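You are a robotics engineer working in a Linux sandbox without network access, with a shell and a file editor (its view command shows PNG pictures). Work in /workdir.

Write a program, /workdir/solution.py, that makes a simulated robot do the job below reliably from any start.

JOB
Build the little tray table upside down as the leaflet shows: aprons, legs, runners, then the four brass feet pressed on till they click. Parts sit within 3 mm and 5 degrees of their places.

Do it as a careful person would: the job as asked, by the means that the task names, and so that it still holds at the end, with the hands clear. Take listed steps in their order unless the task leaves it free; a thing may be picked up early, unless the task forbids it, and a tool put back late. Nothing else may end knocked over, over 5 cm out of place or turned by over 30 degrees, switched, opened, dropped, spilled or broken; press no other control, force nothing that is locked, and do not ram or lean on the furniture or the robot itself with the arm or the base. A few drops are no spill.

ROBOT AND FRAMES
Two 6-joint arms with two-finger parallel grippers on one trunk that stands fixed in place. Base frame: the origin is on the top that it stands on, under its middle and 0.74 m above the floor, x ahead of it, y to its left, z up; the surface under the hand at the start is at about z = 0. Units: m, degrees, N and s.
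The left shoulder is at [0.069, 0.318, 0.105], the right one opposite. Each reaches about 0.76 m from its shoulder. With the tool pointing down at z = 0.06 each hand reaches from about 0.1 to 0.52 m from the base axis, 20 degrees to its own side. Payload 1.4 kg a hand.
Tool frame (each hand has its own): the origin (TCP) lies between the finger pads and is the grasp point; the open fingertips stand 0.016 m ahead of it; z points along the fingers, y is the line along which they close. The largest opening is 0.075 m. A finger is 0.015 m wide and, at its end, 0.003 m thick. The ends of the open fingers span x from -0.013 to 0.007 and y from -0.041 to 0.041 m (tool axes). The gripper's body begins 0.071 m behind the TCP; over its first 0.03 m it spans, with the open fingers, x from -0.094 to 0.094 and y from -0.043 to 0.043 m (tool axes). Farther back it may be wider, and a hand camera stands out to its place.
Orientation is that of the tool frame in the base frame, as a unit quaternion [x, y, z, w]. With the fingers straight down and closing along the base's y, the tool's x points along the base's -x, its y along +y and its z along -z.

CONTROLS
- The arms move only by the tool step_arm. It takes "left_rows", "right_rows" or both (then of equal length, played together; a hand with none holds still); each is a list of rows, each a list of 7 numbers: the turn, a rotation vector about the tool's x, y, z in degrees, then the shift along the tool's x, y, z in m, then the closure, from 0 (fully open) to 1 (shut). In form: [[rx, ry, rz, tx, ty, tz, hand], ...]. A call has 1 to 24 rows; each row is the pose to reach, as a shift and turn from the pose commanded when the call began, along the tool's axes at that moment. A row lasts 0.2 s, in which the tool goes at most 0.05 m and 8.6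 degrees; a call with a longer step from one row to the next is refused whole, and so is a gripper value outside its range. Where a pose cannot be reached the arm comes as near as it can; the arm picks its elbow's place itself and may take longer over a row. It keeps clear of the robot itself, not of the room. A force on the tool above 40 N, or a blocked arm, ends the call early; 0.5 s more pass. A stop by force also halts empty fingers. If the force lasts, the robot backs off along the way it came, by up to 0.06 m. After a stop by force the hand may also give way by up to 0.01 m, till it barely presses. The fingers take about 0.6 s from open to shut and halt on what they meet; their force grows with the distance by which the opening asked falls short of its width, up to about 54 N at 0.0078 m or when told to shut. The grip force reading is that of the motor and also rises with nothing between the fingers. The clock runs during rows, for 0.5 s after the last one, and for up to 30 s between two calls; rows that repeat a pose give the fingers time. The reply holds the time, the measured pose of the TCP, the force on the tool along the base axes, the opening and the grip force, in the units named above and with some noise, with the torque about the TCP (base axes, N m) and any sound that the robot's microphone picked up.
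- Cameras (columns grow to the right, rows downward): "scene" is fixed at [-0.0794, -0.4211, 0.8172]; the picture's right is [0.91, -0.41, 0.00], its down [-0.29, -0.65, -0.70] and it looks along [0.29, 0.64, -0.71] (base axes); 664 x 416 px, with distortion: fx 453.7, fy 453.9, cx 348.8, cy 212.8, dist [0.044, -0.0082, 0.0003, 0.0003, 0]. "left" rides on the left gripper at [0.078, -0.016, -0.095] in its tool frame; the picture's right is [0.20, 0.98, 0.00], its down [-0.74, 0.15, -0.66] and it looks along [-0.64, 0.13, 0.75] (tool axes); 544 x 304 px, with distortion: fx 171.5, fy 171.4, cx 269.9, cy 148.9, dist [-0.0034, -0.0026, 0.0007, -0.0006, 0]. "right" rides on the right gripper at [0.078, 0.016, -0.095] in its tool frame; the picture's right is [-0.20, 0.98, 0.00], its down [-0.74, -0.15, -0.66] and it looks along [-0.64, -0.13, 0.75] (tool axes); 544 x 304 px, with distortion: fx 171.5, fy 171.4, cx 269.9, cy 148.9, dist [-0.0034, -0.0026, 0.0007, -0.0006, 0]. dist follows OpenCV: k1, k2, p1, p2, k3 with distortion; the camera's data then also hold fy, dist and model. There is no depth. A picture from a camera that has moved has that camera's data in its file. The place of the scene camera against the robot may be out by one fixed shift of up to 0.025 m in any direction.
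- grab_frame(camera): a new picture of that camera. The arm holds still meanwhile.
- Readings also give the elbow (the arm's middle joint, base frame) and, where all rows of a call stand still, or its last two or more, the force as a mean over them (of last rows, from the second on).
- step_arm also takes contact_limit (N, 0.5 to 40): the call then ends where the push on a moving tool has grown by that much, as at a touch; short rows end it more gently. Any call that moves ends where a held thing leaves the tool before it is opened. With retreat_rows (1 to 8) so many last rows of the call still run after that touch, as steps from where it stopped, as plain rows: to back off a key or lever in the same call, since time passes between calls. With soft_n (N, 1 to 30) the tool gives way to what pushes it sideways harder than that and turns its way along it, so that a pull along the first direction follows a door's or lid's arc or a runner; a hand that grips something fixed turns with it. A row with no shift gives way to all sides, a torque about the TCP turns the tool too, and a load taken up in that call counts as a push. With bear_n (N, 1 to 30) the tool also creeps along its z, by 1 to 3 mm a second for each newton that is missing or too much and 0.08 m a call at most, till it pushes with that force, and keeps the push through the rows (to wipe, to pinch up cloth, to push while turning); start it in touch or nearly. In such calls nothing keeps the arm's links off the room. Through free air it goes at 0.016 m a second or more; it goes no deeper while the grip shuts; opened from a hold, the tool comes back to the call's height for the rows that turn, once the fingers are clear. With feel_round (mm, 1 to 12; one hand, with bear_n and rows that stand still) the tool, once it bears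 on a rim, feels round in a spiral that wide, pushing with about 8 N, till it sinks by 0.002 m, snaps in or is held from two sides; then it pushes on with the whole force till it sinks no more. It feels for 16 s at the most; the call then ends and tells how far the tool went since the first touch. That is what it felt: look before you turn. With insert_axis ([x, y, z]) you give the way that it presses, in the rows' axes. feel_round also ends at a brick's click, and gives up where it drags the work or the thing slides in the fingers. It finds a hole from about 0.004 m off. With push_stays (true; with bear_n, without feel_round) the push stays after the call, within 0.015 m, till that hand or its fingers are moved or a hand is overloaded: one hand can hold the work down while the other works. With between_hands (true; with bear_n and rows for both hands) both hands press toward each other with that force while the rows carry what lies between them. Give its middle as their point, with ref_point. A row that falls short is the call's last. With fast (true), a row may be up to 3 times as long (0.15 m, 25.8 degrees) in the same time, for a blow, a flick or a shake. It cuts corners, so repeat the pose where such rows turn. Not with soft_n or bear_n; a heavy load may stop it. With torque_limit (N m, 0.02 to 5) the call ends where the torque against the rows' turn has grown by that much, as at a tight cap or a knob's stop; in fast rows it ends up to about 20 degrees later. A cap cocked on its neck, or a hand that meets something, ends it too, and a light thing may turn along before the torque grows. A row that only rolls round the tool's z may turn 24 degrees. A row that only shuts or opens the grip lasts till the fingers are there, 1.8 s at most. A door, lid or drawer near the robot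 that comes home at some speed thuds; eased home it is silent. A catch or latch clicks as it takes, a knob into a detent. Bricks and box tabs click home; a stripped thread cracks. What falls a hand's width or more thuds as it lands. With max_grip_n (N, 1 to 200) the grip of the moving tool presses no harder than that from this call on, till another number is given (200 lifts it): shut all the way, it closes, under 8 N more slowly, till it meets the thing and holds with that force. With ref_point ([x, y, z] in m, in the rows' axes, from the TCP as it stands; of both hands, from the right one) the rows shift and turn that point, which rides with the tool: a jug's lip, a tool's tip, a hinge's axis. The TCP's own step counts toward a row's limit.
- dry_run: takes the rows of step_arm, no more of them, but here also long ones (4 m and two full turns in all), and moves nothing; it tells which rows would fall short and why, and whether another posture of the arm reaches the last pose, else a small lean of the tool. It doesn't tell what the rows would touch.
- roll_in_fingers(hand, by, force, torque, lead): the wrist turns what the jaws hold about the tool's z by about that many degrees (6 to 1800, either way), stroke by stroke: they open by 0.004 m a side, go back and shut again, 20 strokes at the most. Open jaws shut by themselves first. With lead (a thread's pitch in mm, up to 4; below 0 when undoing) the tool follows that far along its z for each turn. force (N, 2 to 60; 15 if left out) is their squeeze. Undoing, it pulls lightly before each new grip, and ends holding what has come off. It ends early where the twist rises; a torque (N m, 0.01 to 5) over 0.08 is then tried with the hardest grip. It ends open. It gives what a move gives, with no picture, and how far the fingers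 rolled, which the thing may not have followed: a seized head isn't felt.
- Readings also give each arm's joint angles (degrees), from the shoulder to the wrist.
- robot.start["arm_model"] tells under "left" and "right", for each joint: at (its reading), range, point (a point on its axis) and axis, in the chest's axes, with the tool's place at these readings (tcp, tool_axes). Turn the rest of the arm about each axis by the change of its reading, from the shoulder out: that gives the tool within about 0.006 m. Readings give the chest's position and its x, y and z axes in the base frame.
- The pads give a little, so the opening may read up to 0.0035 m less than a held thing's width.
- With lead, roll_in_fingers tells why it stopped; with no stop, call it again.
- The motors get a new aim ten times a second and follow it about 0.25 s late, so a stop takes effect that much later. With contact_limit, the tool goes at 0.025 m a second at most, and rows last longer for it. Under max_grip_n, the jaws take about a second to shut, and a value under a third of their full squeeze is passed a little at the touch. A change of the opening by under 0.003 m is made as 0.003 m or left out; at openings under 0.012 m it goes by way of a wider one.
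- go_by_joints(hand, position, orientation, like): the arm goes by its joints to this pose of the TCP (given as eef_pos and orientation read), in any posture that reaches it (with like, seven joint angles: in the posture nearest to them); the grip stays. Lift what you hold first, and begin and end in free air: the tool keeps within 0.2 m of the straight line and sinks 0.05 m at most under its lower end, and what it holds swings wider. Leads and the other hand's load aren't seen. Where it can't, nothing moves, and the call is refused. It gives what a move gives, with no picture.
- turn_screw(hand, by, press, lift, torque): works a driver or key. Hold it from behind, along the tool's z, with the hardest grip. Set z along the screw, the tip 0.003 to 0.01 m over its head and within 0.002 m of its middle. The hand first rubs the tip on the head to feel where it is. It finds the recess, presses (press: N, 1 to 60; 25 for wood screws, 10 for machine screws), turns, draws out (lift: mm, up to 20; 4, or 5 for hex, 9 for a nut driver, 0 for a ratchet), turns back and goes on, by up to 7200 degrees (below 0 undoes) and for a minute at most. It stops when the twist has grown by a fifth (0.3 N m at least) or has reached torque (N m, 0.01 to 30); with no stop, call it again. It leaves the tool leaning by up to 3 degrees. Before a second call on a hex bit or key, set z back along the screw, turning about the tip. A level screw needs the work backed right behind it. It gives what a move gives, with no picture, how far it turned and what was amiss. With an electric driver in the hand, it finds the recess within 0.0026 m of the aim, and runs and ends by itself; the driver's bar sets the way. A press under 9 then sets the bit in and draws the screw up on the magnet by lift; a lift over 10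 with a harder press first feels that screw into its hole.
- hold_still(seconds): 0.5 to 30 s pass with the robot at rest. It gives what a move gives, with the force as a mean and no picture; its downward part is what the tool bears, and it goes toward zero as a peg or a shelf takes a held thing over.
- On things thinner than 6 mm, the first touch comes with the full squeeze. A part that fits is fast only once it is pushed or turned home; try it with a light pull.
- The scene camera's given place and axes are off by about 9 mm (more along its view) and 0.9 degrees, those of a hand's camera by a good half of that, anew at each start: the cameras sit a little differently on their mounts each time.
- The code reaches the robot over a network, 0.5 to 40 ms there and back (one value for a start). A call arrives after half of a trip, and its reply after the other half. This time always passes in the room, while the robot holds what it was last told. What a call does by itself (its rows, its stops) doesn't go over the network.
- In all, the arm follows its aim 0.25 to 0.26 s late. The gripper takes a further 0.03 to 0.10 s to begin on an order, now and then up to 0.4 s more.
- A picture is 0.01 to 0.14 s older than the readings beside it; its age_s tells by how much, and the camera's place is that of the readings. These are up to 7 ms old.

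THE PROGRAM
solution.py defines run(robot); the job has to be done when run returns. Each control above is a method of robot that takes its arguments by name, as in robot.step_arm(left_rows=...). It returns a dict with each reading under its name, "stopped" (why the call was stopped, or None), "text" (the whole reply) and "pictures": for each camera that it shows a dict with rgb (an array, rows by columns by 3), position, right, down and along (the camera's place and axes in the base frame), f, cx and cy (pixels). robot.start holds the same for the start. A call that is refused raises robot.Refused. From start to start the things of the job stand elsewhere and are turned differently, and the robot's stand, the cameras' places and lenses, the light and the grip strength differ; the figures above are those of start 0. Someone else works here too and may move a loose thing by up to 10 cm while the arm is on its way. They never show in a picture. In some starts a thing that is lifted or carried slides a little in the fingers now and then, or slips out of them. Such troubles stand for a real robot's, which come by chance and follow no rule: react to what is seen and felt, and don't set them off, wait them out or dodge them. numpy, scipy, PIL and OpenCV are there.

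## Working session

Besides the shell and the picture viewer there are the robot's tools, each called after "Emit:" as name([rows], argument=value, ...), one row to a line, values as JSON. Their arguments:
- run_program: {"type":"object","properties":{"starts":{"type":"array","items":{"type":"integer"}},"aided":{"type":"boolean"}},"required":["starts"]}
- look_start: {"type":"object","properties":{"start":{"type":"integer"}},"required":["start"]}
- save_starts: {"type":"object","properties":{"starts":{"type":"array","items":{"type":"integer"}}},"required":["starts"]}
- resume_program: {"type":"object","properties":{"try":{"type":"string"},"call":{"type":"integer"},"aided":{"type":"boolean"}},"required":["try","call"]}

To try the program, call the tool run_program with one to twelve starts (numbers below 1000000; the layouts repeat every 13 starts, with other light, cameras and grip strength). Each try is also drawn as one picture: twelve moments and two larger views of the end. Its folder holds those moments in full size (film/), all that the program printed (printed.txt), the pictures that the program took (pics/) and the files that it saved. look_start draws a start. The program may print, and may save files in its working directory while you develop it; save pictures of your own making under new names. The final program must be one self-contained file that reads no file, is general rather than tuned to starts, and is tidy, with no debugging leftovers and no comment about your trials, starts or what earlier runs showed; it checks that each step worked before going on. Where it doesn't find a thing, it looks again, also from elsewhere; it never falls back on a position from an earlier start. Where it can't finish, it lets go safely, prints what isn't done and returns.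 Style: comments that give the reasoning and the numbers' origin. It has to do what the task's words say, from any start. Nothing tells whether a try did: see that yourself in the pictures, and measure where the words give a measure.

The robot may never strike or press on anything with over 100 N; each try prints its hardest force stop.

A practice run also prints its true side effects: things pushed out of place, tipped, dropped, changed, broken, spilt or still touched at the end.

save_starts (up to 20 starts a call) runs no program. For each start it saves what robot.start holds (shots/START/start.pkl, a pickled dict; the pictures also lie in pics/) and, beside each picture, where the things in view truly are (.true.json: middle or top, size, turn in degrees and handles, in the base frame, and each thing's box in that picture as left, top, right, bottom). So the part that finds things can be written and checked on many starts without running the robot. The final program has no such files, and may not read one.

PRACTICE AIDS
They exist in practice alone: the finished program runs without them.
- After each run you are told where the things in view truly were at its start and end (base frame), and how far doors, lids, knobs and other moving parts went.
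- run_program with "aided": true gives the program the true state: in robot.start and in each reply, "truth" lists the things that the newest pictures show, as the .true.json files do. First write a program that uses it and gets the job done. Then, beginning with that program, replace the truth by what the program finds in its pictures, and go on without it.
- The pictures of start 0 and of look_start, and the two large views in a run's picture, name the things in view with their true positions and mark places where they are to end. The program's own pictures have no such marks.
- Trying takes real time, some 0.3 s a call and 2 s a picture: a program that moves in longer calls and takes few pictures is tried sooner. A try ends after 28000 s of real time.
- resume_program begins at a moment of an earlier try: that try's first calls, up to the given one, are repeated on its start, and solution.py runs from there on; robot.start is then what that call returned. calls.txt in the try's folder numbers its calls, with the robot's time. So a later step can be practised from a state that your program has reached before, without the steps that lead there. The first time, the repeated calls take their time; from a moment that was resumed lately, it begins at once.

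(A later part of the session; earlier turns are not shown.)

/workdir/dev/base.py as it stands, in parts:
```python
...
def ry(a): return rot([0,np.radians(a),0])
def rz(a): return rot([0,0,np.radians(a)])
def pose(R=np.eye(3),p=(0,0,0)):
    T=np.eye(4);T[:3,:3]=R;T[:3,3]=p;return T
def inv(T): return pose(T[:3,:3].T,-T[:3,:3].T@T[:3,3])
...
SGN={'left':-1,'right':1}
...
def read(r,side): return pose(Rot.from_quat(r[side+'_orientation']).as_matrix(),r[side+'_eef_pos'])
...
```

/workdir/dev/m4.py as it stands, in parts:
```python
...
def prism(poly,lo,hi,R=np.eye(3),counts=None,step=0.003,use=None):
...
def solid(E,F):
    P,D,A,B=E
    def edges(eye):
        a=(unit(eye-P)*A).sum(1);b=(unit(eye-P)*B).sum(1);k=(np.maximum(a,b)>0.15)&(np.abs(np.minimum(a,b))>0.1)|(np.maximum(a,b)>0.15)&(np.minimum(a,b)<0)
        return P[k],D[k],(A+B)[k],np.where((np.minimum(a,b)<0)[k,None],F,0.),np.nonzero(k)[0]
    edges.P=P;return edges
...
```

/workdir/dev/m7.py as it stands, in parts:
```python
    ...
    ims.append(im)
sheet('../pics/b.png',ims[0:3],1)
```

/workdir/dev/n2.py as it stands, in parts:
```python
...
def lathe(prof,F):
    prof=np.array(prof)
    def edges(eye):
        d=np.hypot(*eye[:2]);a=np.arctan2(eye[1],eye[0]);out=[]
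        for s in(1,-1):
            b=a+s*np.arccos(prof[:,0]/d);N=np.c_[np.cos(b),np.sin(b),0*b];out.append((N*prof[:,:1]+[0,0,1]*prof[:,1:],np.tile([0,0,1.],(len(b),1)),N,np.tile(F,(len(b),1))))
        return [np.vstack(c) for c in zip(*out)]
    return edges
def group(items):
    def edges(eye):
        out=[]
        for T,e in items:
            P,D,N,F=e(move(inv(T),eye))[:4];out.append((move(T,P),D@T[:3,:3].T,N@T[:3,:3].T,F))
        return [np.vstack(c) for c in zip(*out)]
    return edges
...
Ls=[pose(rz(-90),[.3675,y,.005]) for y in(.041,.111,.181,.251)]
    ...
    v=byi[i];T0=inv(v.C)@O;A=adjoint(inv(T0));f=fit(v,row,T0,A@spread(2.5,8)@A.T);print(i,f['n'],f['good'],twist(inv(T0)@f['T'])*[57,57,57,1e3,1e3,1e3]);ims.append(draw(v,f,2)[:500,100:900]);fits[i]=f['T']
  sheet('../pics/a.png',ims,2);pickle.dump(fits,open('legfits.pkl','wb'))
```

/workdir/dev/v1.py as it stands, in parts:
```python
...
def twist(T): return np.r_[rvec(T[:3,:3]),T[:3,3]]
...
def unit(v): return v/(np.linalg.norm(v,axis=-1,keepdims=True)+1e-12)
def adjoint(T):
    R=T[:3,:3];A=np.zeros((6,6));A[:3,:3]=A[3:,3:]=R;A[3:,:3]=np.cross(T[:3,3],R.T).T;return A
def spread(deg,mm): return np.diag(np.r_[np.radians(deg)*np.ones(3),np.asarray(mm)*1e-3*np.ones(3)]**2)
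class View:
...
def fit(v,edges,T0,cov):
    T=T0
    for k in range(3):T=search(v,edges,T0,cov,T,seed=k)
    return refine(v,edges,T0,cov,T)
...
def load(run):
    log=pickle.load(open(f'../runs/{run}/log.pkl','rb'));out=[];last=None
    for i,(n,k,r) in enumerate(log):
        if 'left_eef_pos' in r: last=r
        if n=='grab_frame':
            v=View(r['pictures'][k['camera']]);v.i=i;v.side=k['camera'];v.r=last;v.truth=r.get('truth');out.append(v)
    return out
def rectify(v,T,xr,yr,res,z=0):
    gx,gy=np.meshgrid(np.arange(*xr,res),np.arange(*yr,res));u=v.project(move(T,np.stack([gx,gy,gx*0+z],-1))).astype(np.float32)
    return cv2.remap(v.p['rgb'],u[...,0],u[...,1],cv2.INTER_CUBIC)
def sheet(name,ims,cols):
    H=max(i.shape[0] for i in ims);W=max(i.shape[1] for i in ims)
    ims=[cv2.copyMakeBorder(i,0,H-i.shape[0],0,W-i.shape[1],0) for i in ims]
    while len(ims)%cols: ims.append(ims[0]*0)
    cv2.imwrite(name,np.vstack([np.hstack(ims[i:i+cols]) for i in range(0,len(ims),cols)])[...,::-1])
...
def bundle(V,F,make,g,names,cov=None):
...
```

View /workdir/pics/a.png

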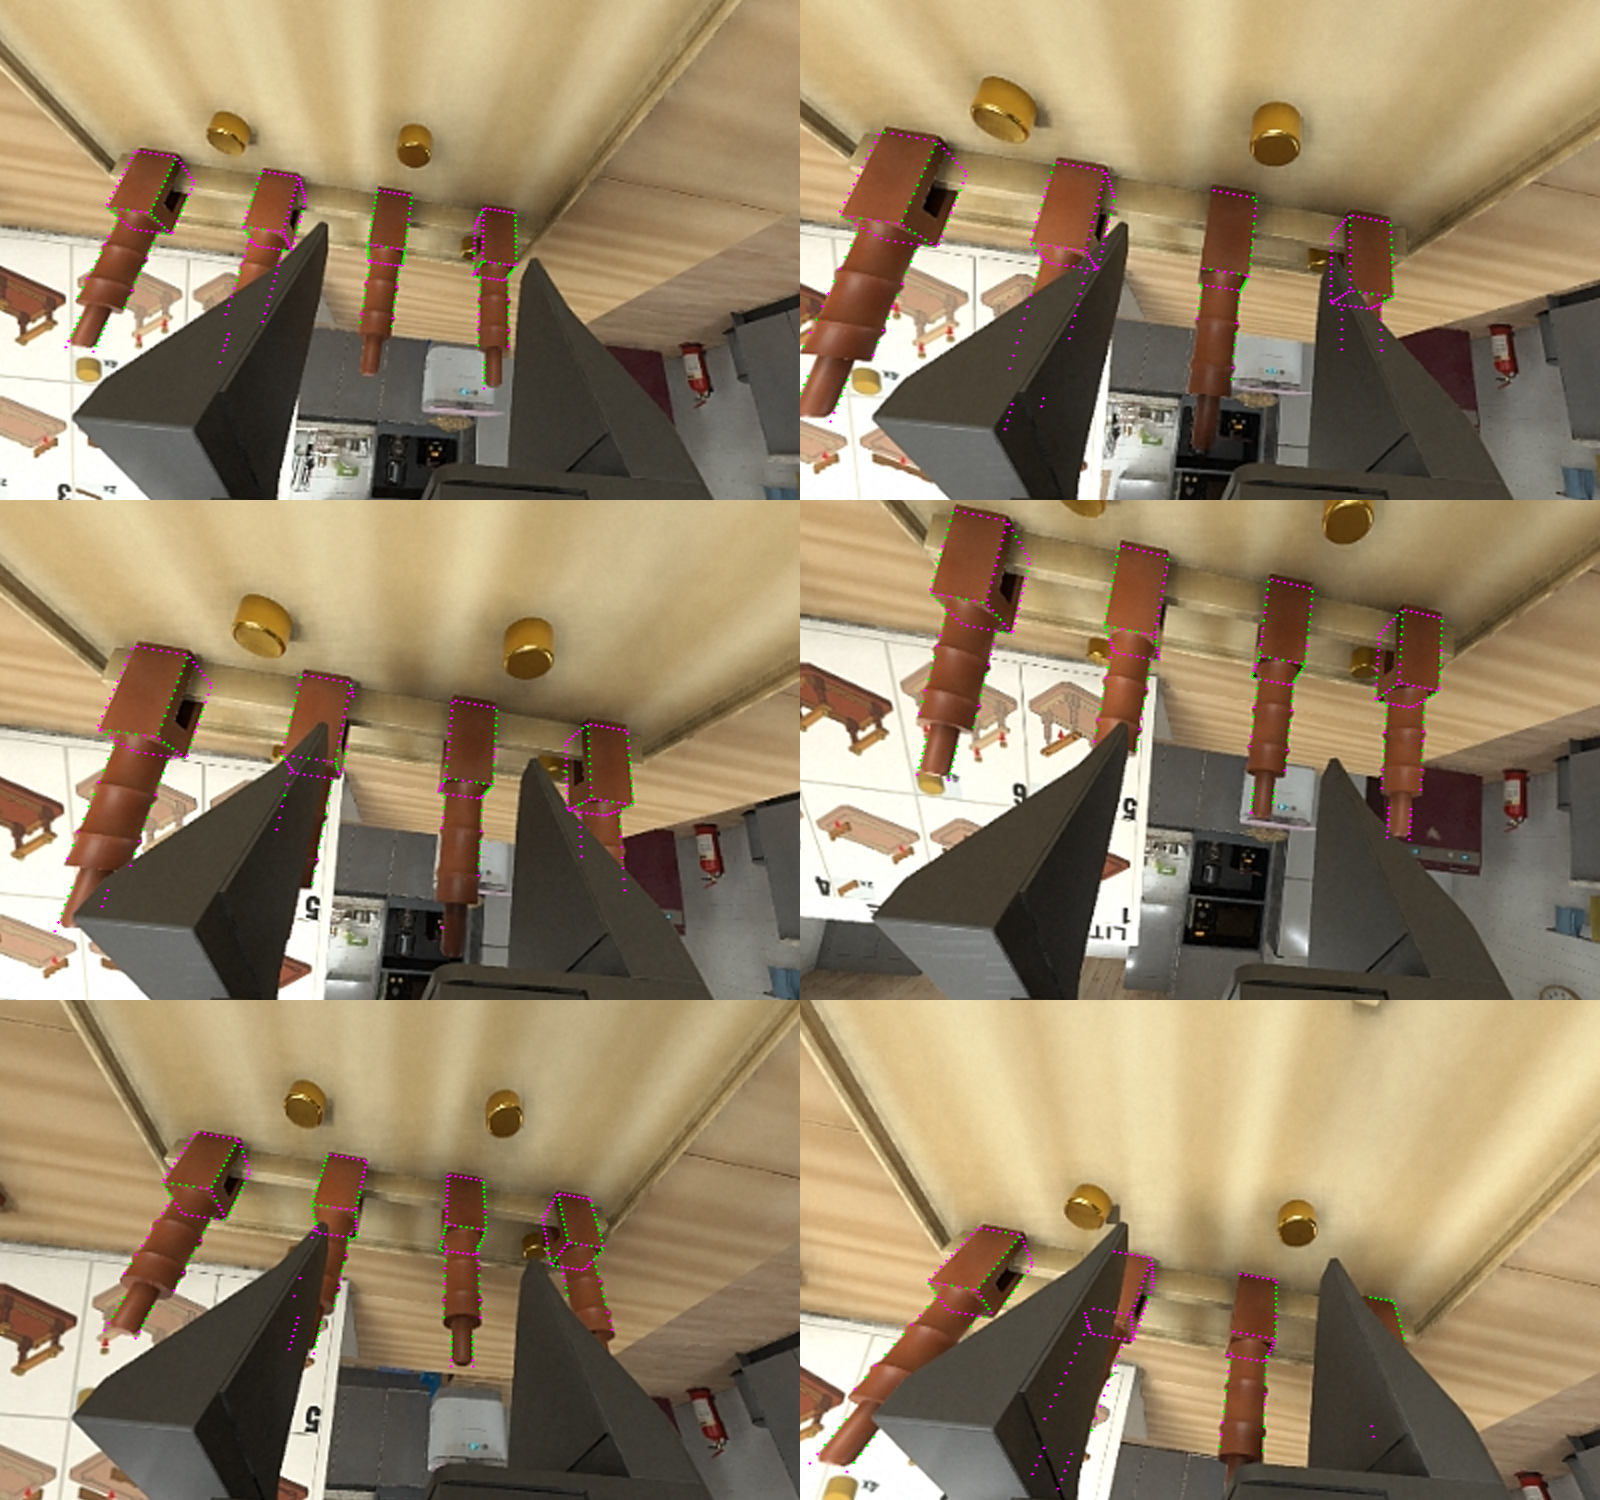

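```bash
cd /workdir/dev; cat > n3.py <<'E'
from n2 import *
fits=pickle.load(open('legfits.pkl','rb'))
def mk(h):
    E,_=prism([(-.011,-.011),(.011,-.011),(.011,.011),(-.011,.011)],0,h);blk=solid(E,F)
    leg=group([(np.eye(4),blk),(np.eye(4),lathe([(.005,z) for z in np.arange(.1,.114,.003)]+[(.009,z) for z in np.arange(.047,.093,.005)],F))])
    return leg,group([(inv(O)@L,leg) for L in Ls])
for h in(.040,.041,.042,.043,.044):
    leg,row=mk(h);r=[fit(byi[i],row,fits[i],spread(.7,2)) for i in fits];print(h,[int(f['good']) for f in r],[round(np.median(np.abs(f['r'][f['w']>.2])),2) for f in r])
leg,row=mk(.042);ims=[]
for i,k in((61,0),(61,2),(61,3),(57,2),(57,0),(55,2)):
    v=byi[i];T=fit(v,row,fits[i],spread(.7,2))['T']@inv(O)@Ls[k];eye=inv(T)[:3,3];a=np.degrees(np.arctan2(eye[1],eye[0]));print(eye)
    res=.00014;im=rectify(v,T@pose(rz(a+90)@np.array([[1,0,0],[0,0,-1],[0,1,0.]])),(-.018,.018),(-.005,.125),res)[::-1].copy()
    for z in np.arange(0,.125,.005):
        y=int((.125-z)/res);cv2.line(im,(0,y),(25,y),(0,0,255));cv2.putText(im,str(round(z*1000)),(26,y+4),0,.35,(0,0,255))
    for x in(-.011,-.009,-.005,0,.005,.009,.011):
        for y in range(0,930,30):cv2.line(im,(int((x+.018)/res),y),(int((x+.018)/res),y+4),(0,255,255))
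    ims.append(im)
sheet('../pics/a.png',ims,6)
E
python3 n3.py
```

```text
0.04 [220, 140, 162, 214, 202, 116] [np.float64(0.12), np.float64(0.14), np.float64(0.16), np.float64(0.14), np.float64(0.14), np.float64(0.14)]
0.041 [212, 138, 156, 211, 220, 126] [np.float64(0.1), np.float64(0.16), np.float64(0.15), np.float64(0.14), np.float64(0.13), np.float64(0.13)]
0.042 [243, 167, 171, 227, 230, 132] [np.float64(0.13), np.float64(0.2), np.float64(0.13), np.float64(0.17), np.float64(0.14), np.float64(0.14)]
0.043 [259, 188, 196, 259, 247, 140] [np.float64(0.11), np.float64(0.14), np.float64(0.16), np.float64(0.13), np.float64(0.16), np.float64(0.14)]
0.044 [259, 179, 206, 249, 251, 139] [np.float64(0.16), np.float64(0.16), np.float64(0.16), np.float64(0.16), np.float64(0.17), np.float64(0.13)]
[-0.1083 -0.1582  0.1295]
[ 0.0317 -0.1582  0.1295]
[ 0.1017 -0.1582  0.1295]
[ 0.0111 -0.1514  0.0979]
[-0.1289 -0.1514  0.0979]
[-0.0091 -0.1922  0.1453]
```

View /workdir/pics/a.png

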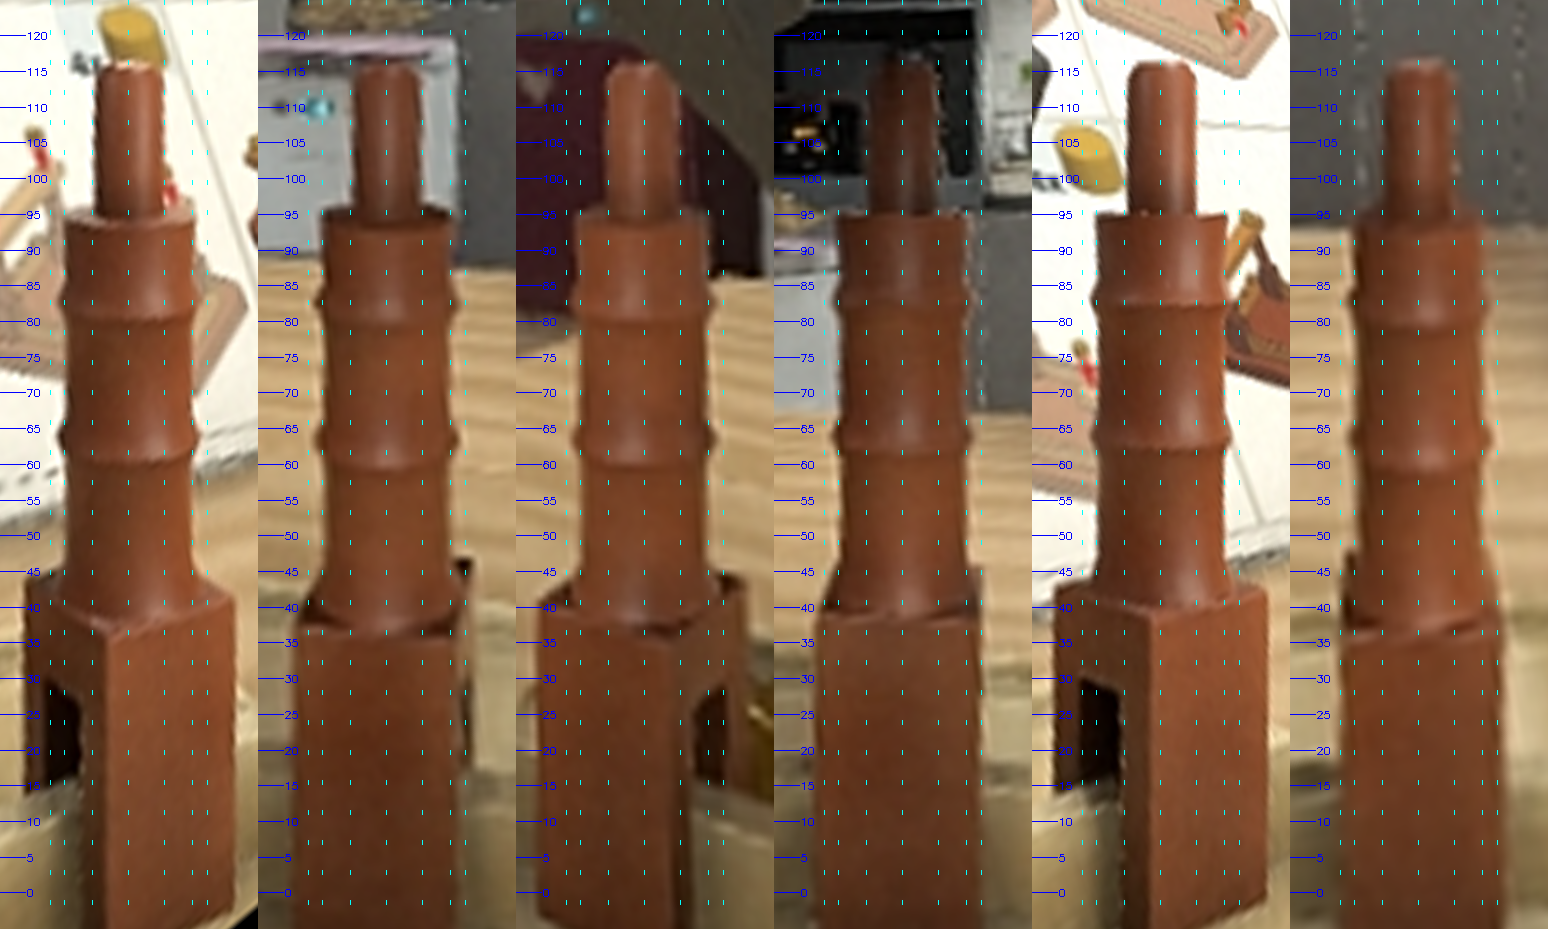

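```bash
cd /workdir/dev; cat > n4.py <<'E'
from n2 import *
fits=pickle.load(open('legfits.pkl','rb'))
XZ=np.array([[1,0,0],[0,0,-1],[0,1,0.]])
E,_=prism([(-.011,-.011),(.011,-.011),(.011,.011),(-.011,.011)],0,.043);blk=solid(E,F)
leg=group([(np.eye(4),blk),(np.eye(4),lathe([(.0048,z) for z in np.arange(.1,.114,.003)]+[(.009,z) for z in (.05,.053,.056,.059,.07,.073,.076,.089,.092)],F))])
ims=[]
def grid(im,xr,yr,res,xs,ys):
    im=im[::-1].copy()
    for x in xs:
        for y in range(0,im.shape[0],20):cv2.line(im,(int((x-xr[0])/res),y),(int((x-xr[0])/res),y+4),(0,255,255))
    for z in ys:
        y=int((yr[1]-z)/res);cv2.line(im,(0,y),(25,y),(0,0,255));cv2.putText(im,str(round(z*1000)),(26,y+4),0,.35,(0,0,255))
        for x in range(50,im.shape[1],20):cv2.line(im,(x,y),(x+3,y),(0,255,255))
    return im
for i in(71,73,75):
    v=byi[i];T0=inv(v.C)@Ls[3];A=adjoint(inv(T0));f=fit(v,leg,T0,A@spread(2,8)@A.T);print(f['n'],f['good'],inv(f['T'])[:3,3])
    xr,yr,res=(-.018,.018),(-.005,.05),.00011
    ims.append(grid(rectify(v,f['T']@pose(rz(-90)@XZ),xr,yr,res,.011),xr,yr,res,(-.011,-.0045,.0045,.011),np.arange(0,.05,.005)))
row=group([(inv(O)@L,leg) for L in Ls])
def foot(r,h,c):
    a=np.linspace(0,2*np.pi,24,endpoint=False);N=np.c_[np.cos(a),np.sin(a),0*a];D=np.c_[-np.sin(a),np.cos(a),0*a];Fb=[0,-1,1.]
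    l=lathe([(r,z) for z in(.002,.004,.006,.008,.01)],Fb)
    def edges(eye):
        s=N@unit(eye[:2]@np.eye(3)[:2])
        P=np.where(s[:,None]>0,N*r,N*(r-c)+[0,0,h]);return [np.vstack(c) for c in zip(l(eye),(P,D,N,np.tile(Fb,(24,1))))]
    return edges
for i,p in((57,[.313,.19,.005]),(57,[.328,.093,.005])):
    v=byi[i];T0=fit(v,row,fits[i],spread(.7,2))['T']@inv(O)@pose(p=p);f=fit(v,foot(.009,.013,.0005),T0,spread(.1,[2,2,.3]));T=f['T'];eye=inv(T)[:3,3];print(f['n'],f['good'],twist(inv(T0)@T),np.abs(f['r']).round(1))
    a=np.degrees(np.arctan2(eye[1],eye[0]));xr,yr,res=(-.018,.018),(-.015,.025),.00011
    ims.append(grid(rectify(v,T@pose(rz(a+90)@XZ),xr,yr,res,0),xr,yr,res,(-.009,.009),np.arange(0,.02,.005)))
sheet('../pics/a.png',ims,5)
def runner(g):
    hx,hr=g;E,_=prism([(-.088,-.012),(.088,-.012),(.088,.012),(-.088,.012)],0,.012,counts=[58,8,58,8]);b=solid(E,[0,-1,1.])
    a=np.linspace(0,2*np.pi,16,endpoint=False);N=np.c_[np.cos(a),np.sin(a),0*a];D=np.c_[-np.sin(a),np.cos(a),0*a]
    def edges(eye):return [np.vstack(c) for c in zip(b(eye)[:4],*[(N*hr+[s*hx,0,.012],D,N,N*0) for s in(1,-1)])]
    return edges
ims=[];Vs=[];Fs=[]
for i in(78,80,82,84):
  v=byi[i];best=None
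  for t in(10,-10):
    T0=inv(v.C)@pose(rz(54)@ry(t),[.163,.016,.017])@pose(p=[0,0,-.006]);A=adjoint(inv(T0));f=fit(v,runner([.066,.0055]),T0,A@spread(2,8)@A.T+spread(3,1))
    if best is None or f['good']>best['good']:best=f
  f=best;print(i,f['n'],f['good']);Vs.append(v);Fs.append(f);xr,yr,res=(-.095,.095),(-.018,.018),.00013
  ims.append(grid(rectify(v,f['T'],xr,yr,res,.012),xr,yr,res,(-.088,-.0715,-.0605,.0605,.0715,.088),(-.012,-.0055,.0055,.012)))
sheet('../pics/b.png',ims,1)
bundle(Vs[:3],Fs[:3],runner,[.066,.0055],['hx','hr'])
E
python3 n4.py
```

```text
65 39.540672625097194 [-0.1509 -0.0136  0.1119]
81 52.08409473341525 [-0.1496 -0.0287  0.1101]
85 65.83910638357604 [-0.1556 -0.0001  0.1386]
34 30.50186091529491 [-0.     -0.      0.      0.     -0.0001 -0.0001] [0.4 0.5 0.4 0.  0.2 0.4 0.4 0.4 0.8 0.  0.7 0.9 0.7 0.6 0.5 0.4 0.  0.3 0.1 0.  0.  0.  0.  0.1 0.  0.1 0.1 0.2 0.2 0.1 1.6 0.8 0.6 0.7]
34 29.071582280501403 [ 0.      0.     -0.     -0.0008  0.0006 -0.0001] [0.1 0.3 0.2 0.1 0.  0.8 0.5 0.1 1.8 0.8 0.7 0.4 0.3 0.4 1.6 0.1 0.3 0.3 0.3 0.2 0.1 0.1 0.1 0.2 0.  0.  0.1 0.4 0.3 0.3 0.4 0.5 0.6 0.9]
78 228 164.7401235014222
80 153 89.6540211444227
82 164 94.36328944520181
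84 119 43.6710282124913
{'hx': 66.23, 'hr': 5.83} 0.11621198058128357
```

View /workdir/pics/a.png

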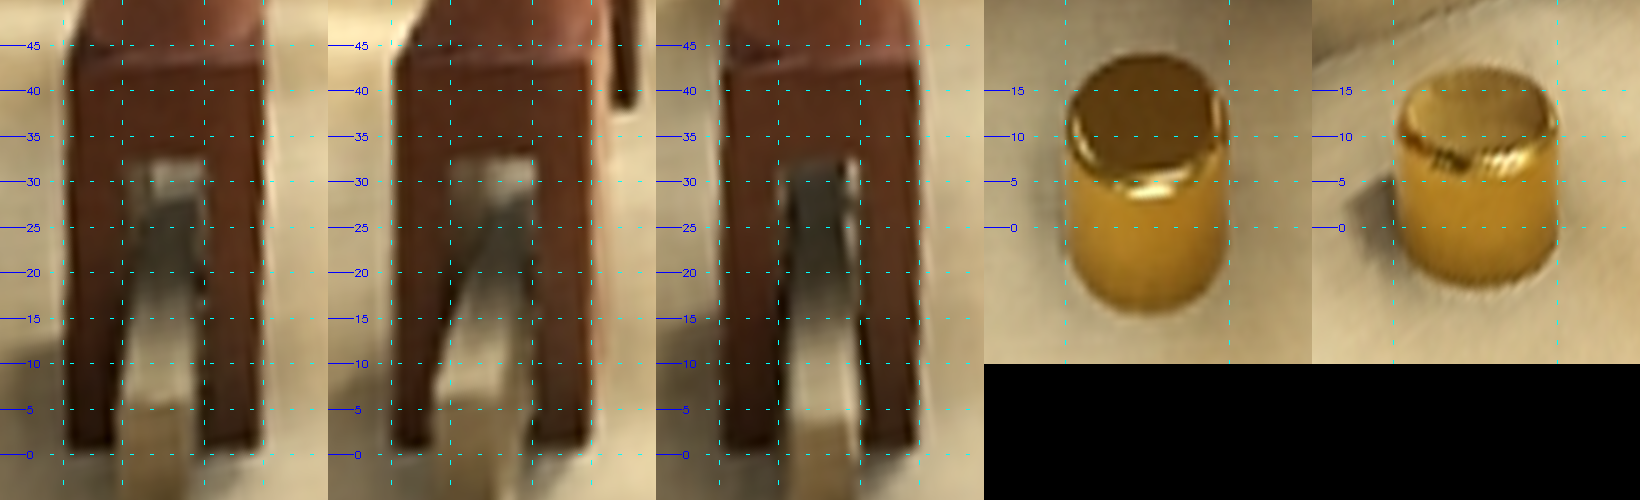

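View /workdir/pics/b.png

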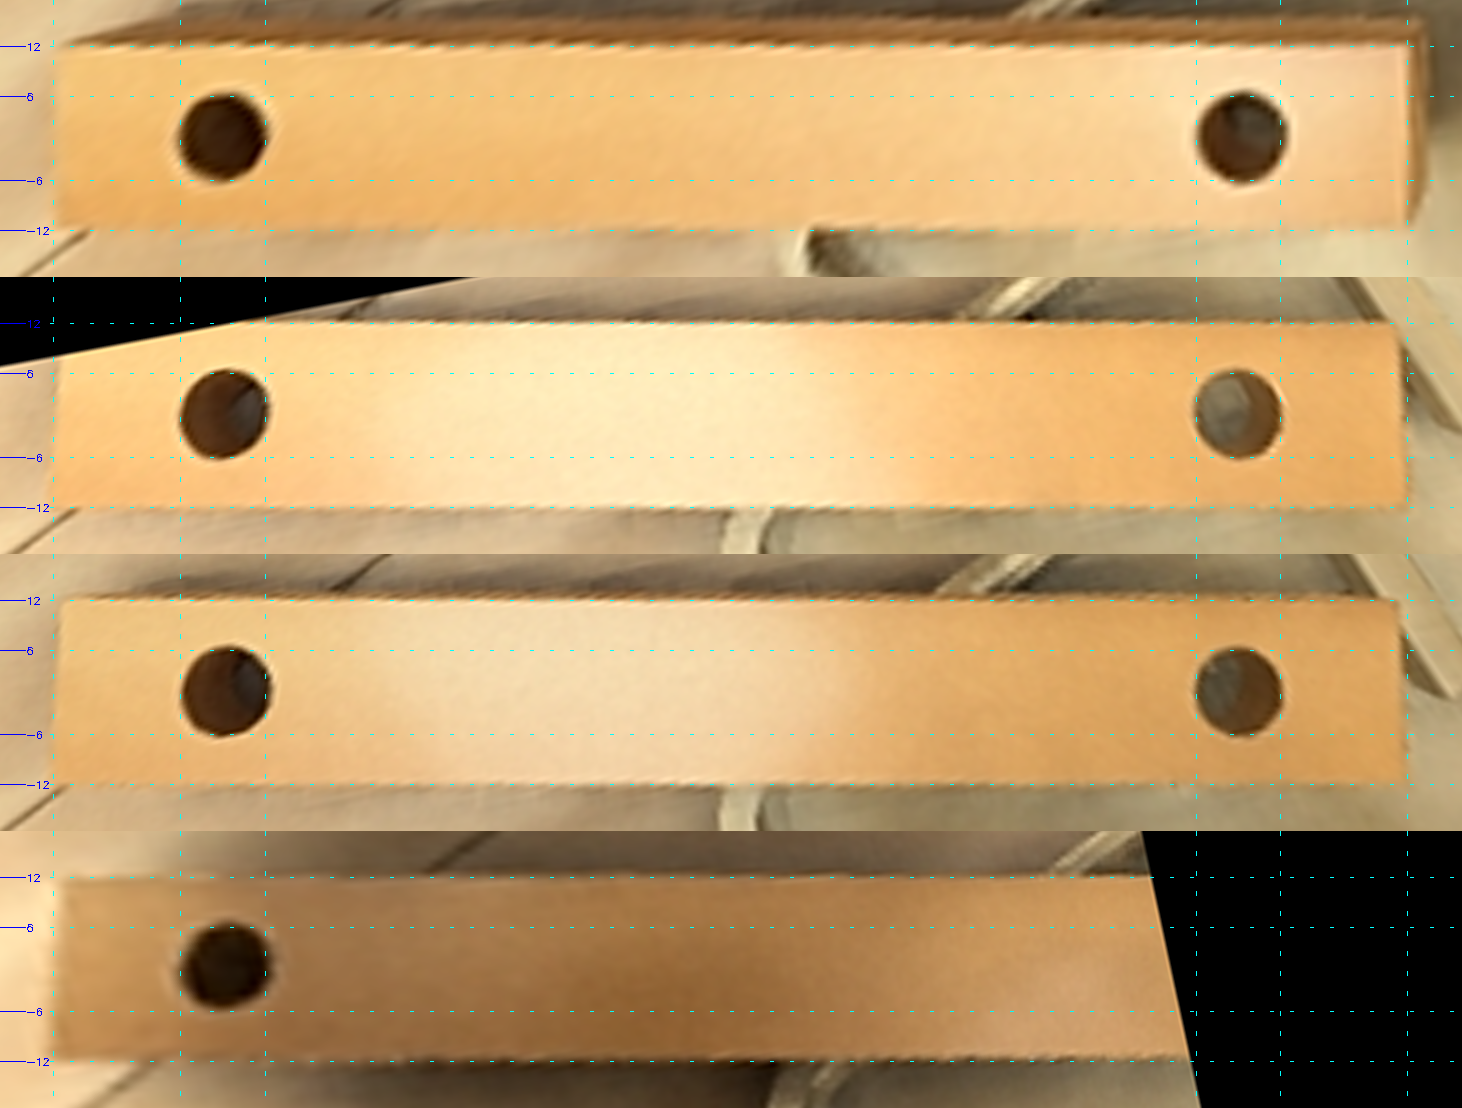

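```bash
cd /workdir/dev; cat f2.py; cat e4.py; cat > n5.py <<'E'
from v1 import *
V=load('007_start1');print([(v.i,v.r['left_width']) for v in V])
ims=[]
def mount(p,r,side):
    v=View(p);return v,inv(read(r,side))@v.C
for s in(0,5):
    st=pickle.load(open(f'../shots/{s}/start.pkl','rb'))
    for side in SGN:
        v,M=mount(st['pictures'][side],st,side);print(M.round(4)[:3].ravel());ims.append(cv2.resize(v.p['rgb'][90:,60:484],None,fx=2,fy=2,interpolation=cv2.INTER_CUBIC))
for v in (V[2],V[4]):ims.append(cv2.resize(v.p['rgb'][90:,60:484],None,fx=2,fy=2,interpolation=cv2.INTER_CUBIC))
sheet('../pics/a.png',ims,2)
E
python3 n5.py
```

```text
from v1 import *
V=load('007_start1');W=[v.r['left_width'] for v in V[:6]];print(W)
Ms=[inv(read(v.r,'left'))@v.C for v in V[:6]];M=Ms[0].copy();M[:3,:3]=Rot.from_matrix([m[:3,:3] for m in Ms]).mean().as_matrix();print(M)
def tri(s,a,b):
    x=least_squares(lambda p:np.r_[V[0].project(move(inv(M),p+[0,s*.0375,0]))-a,V[0].project(move(inv(M),p))-b],[0,0,-.02],x_scale=.01);return (x.x*1000).round(1),np.abs(x.fun).max().round(1)
for n,s,a,b in(('tip',-1,(226,118),(275.5,127)),('kink',-1,(209,141),(267,151)),('oc',-1,(129,207),(225,221)),('k2',-1,(138,192),(230,205)),('ic',-1,(180,212),(271,224)),('pad',-1,(190,198),(274,211)),('tipR',1,(323,136),(277.5,127)),('kink',1,(337,161),(285,152)),('k2',1,(382,210),(320,199)),('oc',1,(408,253),(330,245)),('rack',1,(283,232),(195,220)),('ic',1,(367,237),(288,228))):print(n,tri(s,a,b))
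ims=[]
for v in (V[1],V[2],V[3],V[4]):
    im=(255*(v.p['rgb'][100:,130:400]/255.)**0.6).astype(np.uint8);im=cv2.resize(im,None,fx=2.5,fy=2.5,interpolation=cv2.INTER_CUBIC)
    for x in range(140,400,20):cv2.line(im,(int((x-130+.5)*2.5),0),(int((x-130+.5)*2.5),12),(0,0,255));cv2.putText(im,str(x),(int((x-130)*2.5)-12,24),0,.4,(0,0,255))
    for y in range(120,304,20):cv2.line(im,(0,int((y-100+.5)*2.5)),(12,int((y-100+.5)*2.5)),(0,0,255));cv2.putText(im,str(y),(14,int((y-100)*2.5)+4),0,.4,(0,0,255))
    ims.append(im)
sheet('../pics/a.png',ims[1:3],2)
def run(robot):
    R=Rec(robot);h='left';rs=np.random.RandomState(0)
    def show(tag,r,T):
        U=read(r,h);print(tag,((U-T)[:3,3]*1000).round(1),np.delete(ik(h,T)-ik(h,U),2).round(2),r[h+'_ft_force'],r[h+'_ft_torque'],r['stopped'],r['clock'])
    R.move(h,tool([0.19,0.6,0.18],30,20));R.move(h,tool([0.25,0.3,0.18],0,15))
    T=tool([0.33,0.13,0.1],0,0)
    r=R.call('go_by_joints',hand=h,position=T[:3,3].tolist(),orientation=Rot.from_matrix(T[:3,:3]).as_quat().tolist());R.cmd[h]=T;show('gbj',r,T)
    print(r['text'][-300:])
    def path(Ts,**k):
        rows=[[*map(float,np.degrees(rvec((inv(R.cmd[h])@U)[:3,:3]))),*map(float,(inv(R.cmd[h])@U)[:3,3]),R.grip[h]] for U in Ts]
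        r=R.call('step_arm',left_rows=rows,**k);R.cmd[h]=Ts[-1];return r
    dz=np.array([.2,.33,0,.5,.4,.35,.3]);q0=ik(h,T)
    for name,amp,n,rep in():
        for k in range(4):
            path([fk(h,q0+rs.randn(7)*0.4)]*2)
            r=path([fk(h,q0+dz*amp*(1-i/n)*(-1)**i) for i in range(n) for _ in range(rep)]+[T]);show(name,r,T)
    for sg in (1,-1):
      for k in range(4):
        path([fk(h,q0+rs.randn(7)*0.4)]*2)
        r=path([fk(h,q0-sg*dz*3)]*2+[fk(h,q0-sg*dz*3*(1-i/4)) for i in range(1,5)]);show('ramp%d'%sg,r,T)
    # fingers at several openings over the bench
    R.move(h,tool([0.3,0.3,0.17],0,10));R.move(h,tool([0.2,0.3,0.14],0,0));
    R.move(h,tool([0.25,0.45,0.12],0,-10))
    for g in(0,.25,.5,.75,.87,1):
        r=R.move(h,R.cmd[h],g,hold=4);print(g,r['left_width'],r['left_finger_force']);R.call('grab_frame',camera=h)
    R.move(h,tool([0.25,0.3,0.14],0,0))
    T=tool([0.3,0.13,0.055],0,0);R.move(h,T)
    r=R.move(h,tool([0.3,0.13,0.02],0,0),step=0.003,contact_limit=4);show('touch',r,T);print(r['text'][:200],r['text'][-400:])
    R.cmd[h]=T=read(r,h)
    r=path([T,T,T]);show('still',r,T)
    for d in(1,2,4,6,8,10,13,16,10,5,0,-3,-6):
        U=T.copy();U[2,3]-=d*1e-3;r=path([U,U]);show('press%d'%d,r,T)
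        if d in(1,16):R.call('grab_frame',camera=h)
    r=path([U]*8,bear_n=10);show('bear10',r,T);print(r['text'][-300:])
    r=path([U]*3);show('still',r,T)
    R.cmd[h]=read(r,h);R.move(h,tool([0.3,0.13,0.12],0,0),0)
    R.call('grab_frame',camera='scene')
    R.save()
[(24, 0.075), (26, 0.0559), (28, 0.0381), (30, 0.019), (32, 0.01), (34, 0.0), (40, 0.0), (48, 0.0), (57, 0.075)]
[ 0.2025 -0.7378 -0.6439  0.0782  0.9793  0.1518  0.134  -0.0159 -0.0011 -0.6577  0.7533 -0.0947]
[-0.2038 -0.7374 -0.6439  0.0777  0.979  -0.1535 -0.1341  0.0168  0.0001 -0.6577  0.7532 -0.0958]
[ 0.2011 -0.74   -0.6418  0.0787  0.9796  0.1518  0.132  -0.016  -0.0002 -0.6552  0.7554 -0.0948]
[-0.2029 -0.7404 -0.6408  0.0782  0.9792 -0.1519 -0.1345  0.0164  0.0022 -0.6548  0.7558 -0.0961]
```

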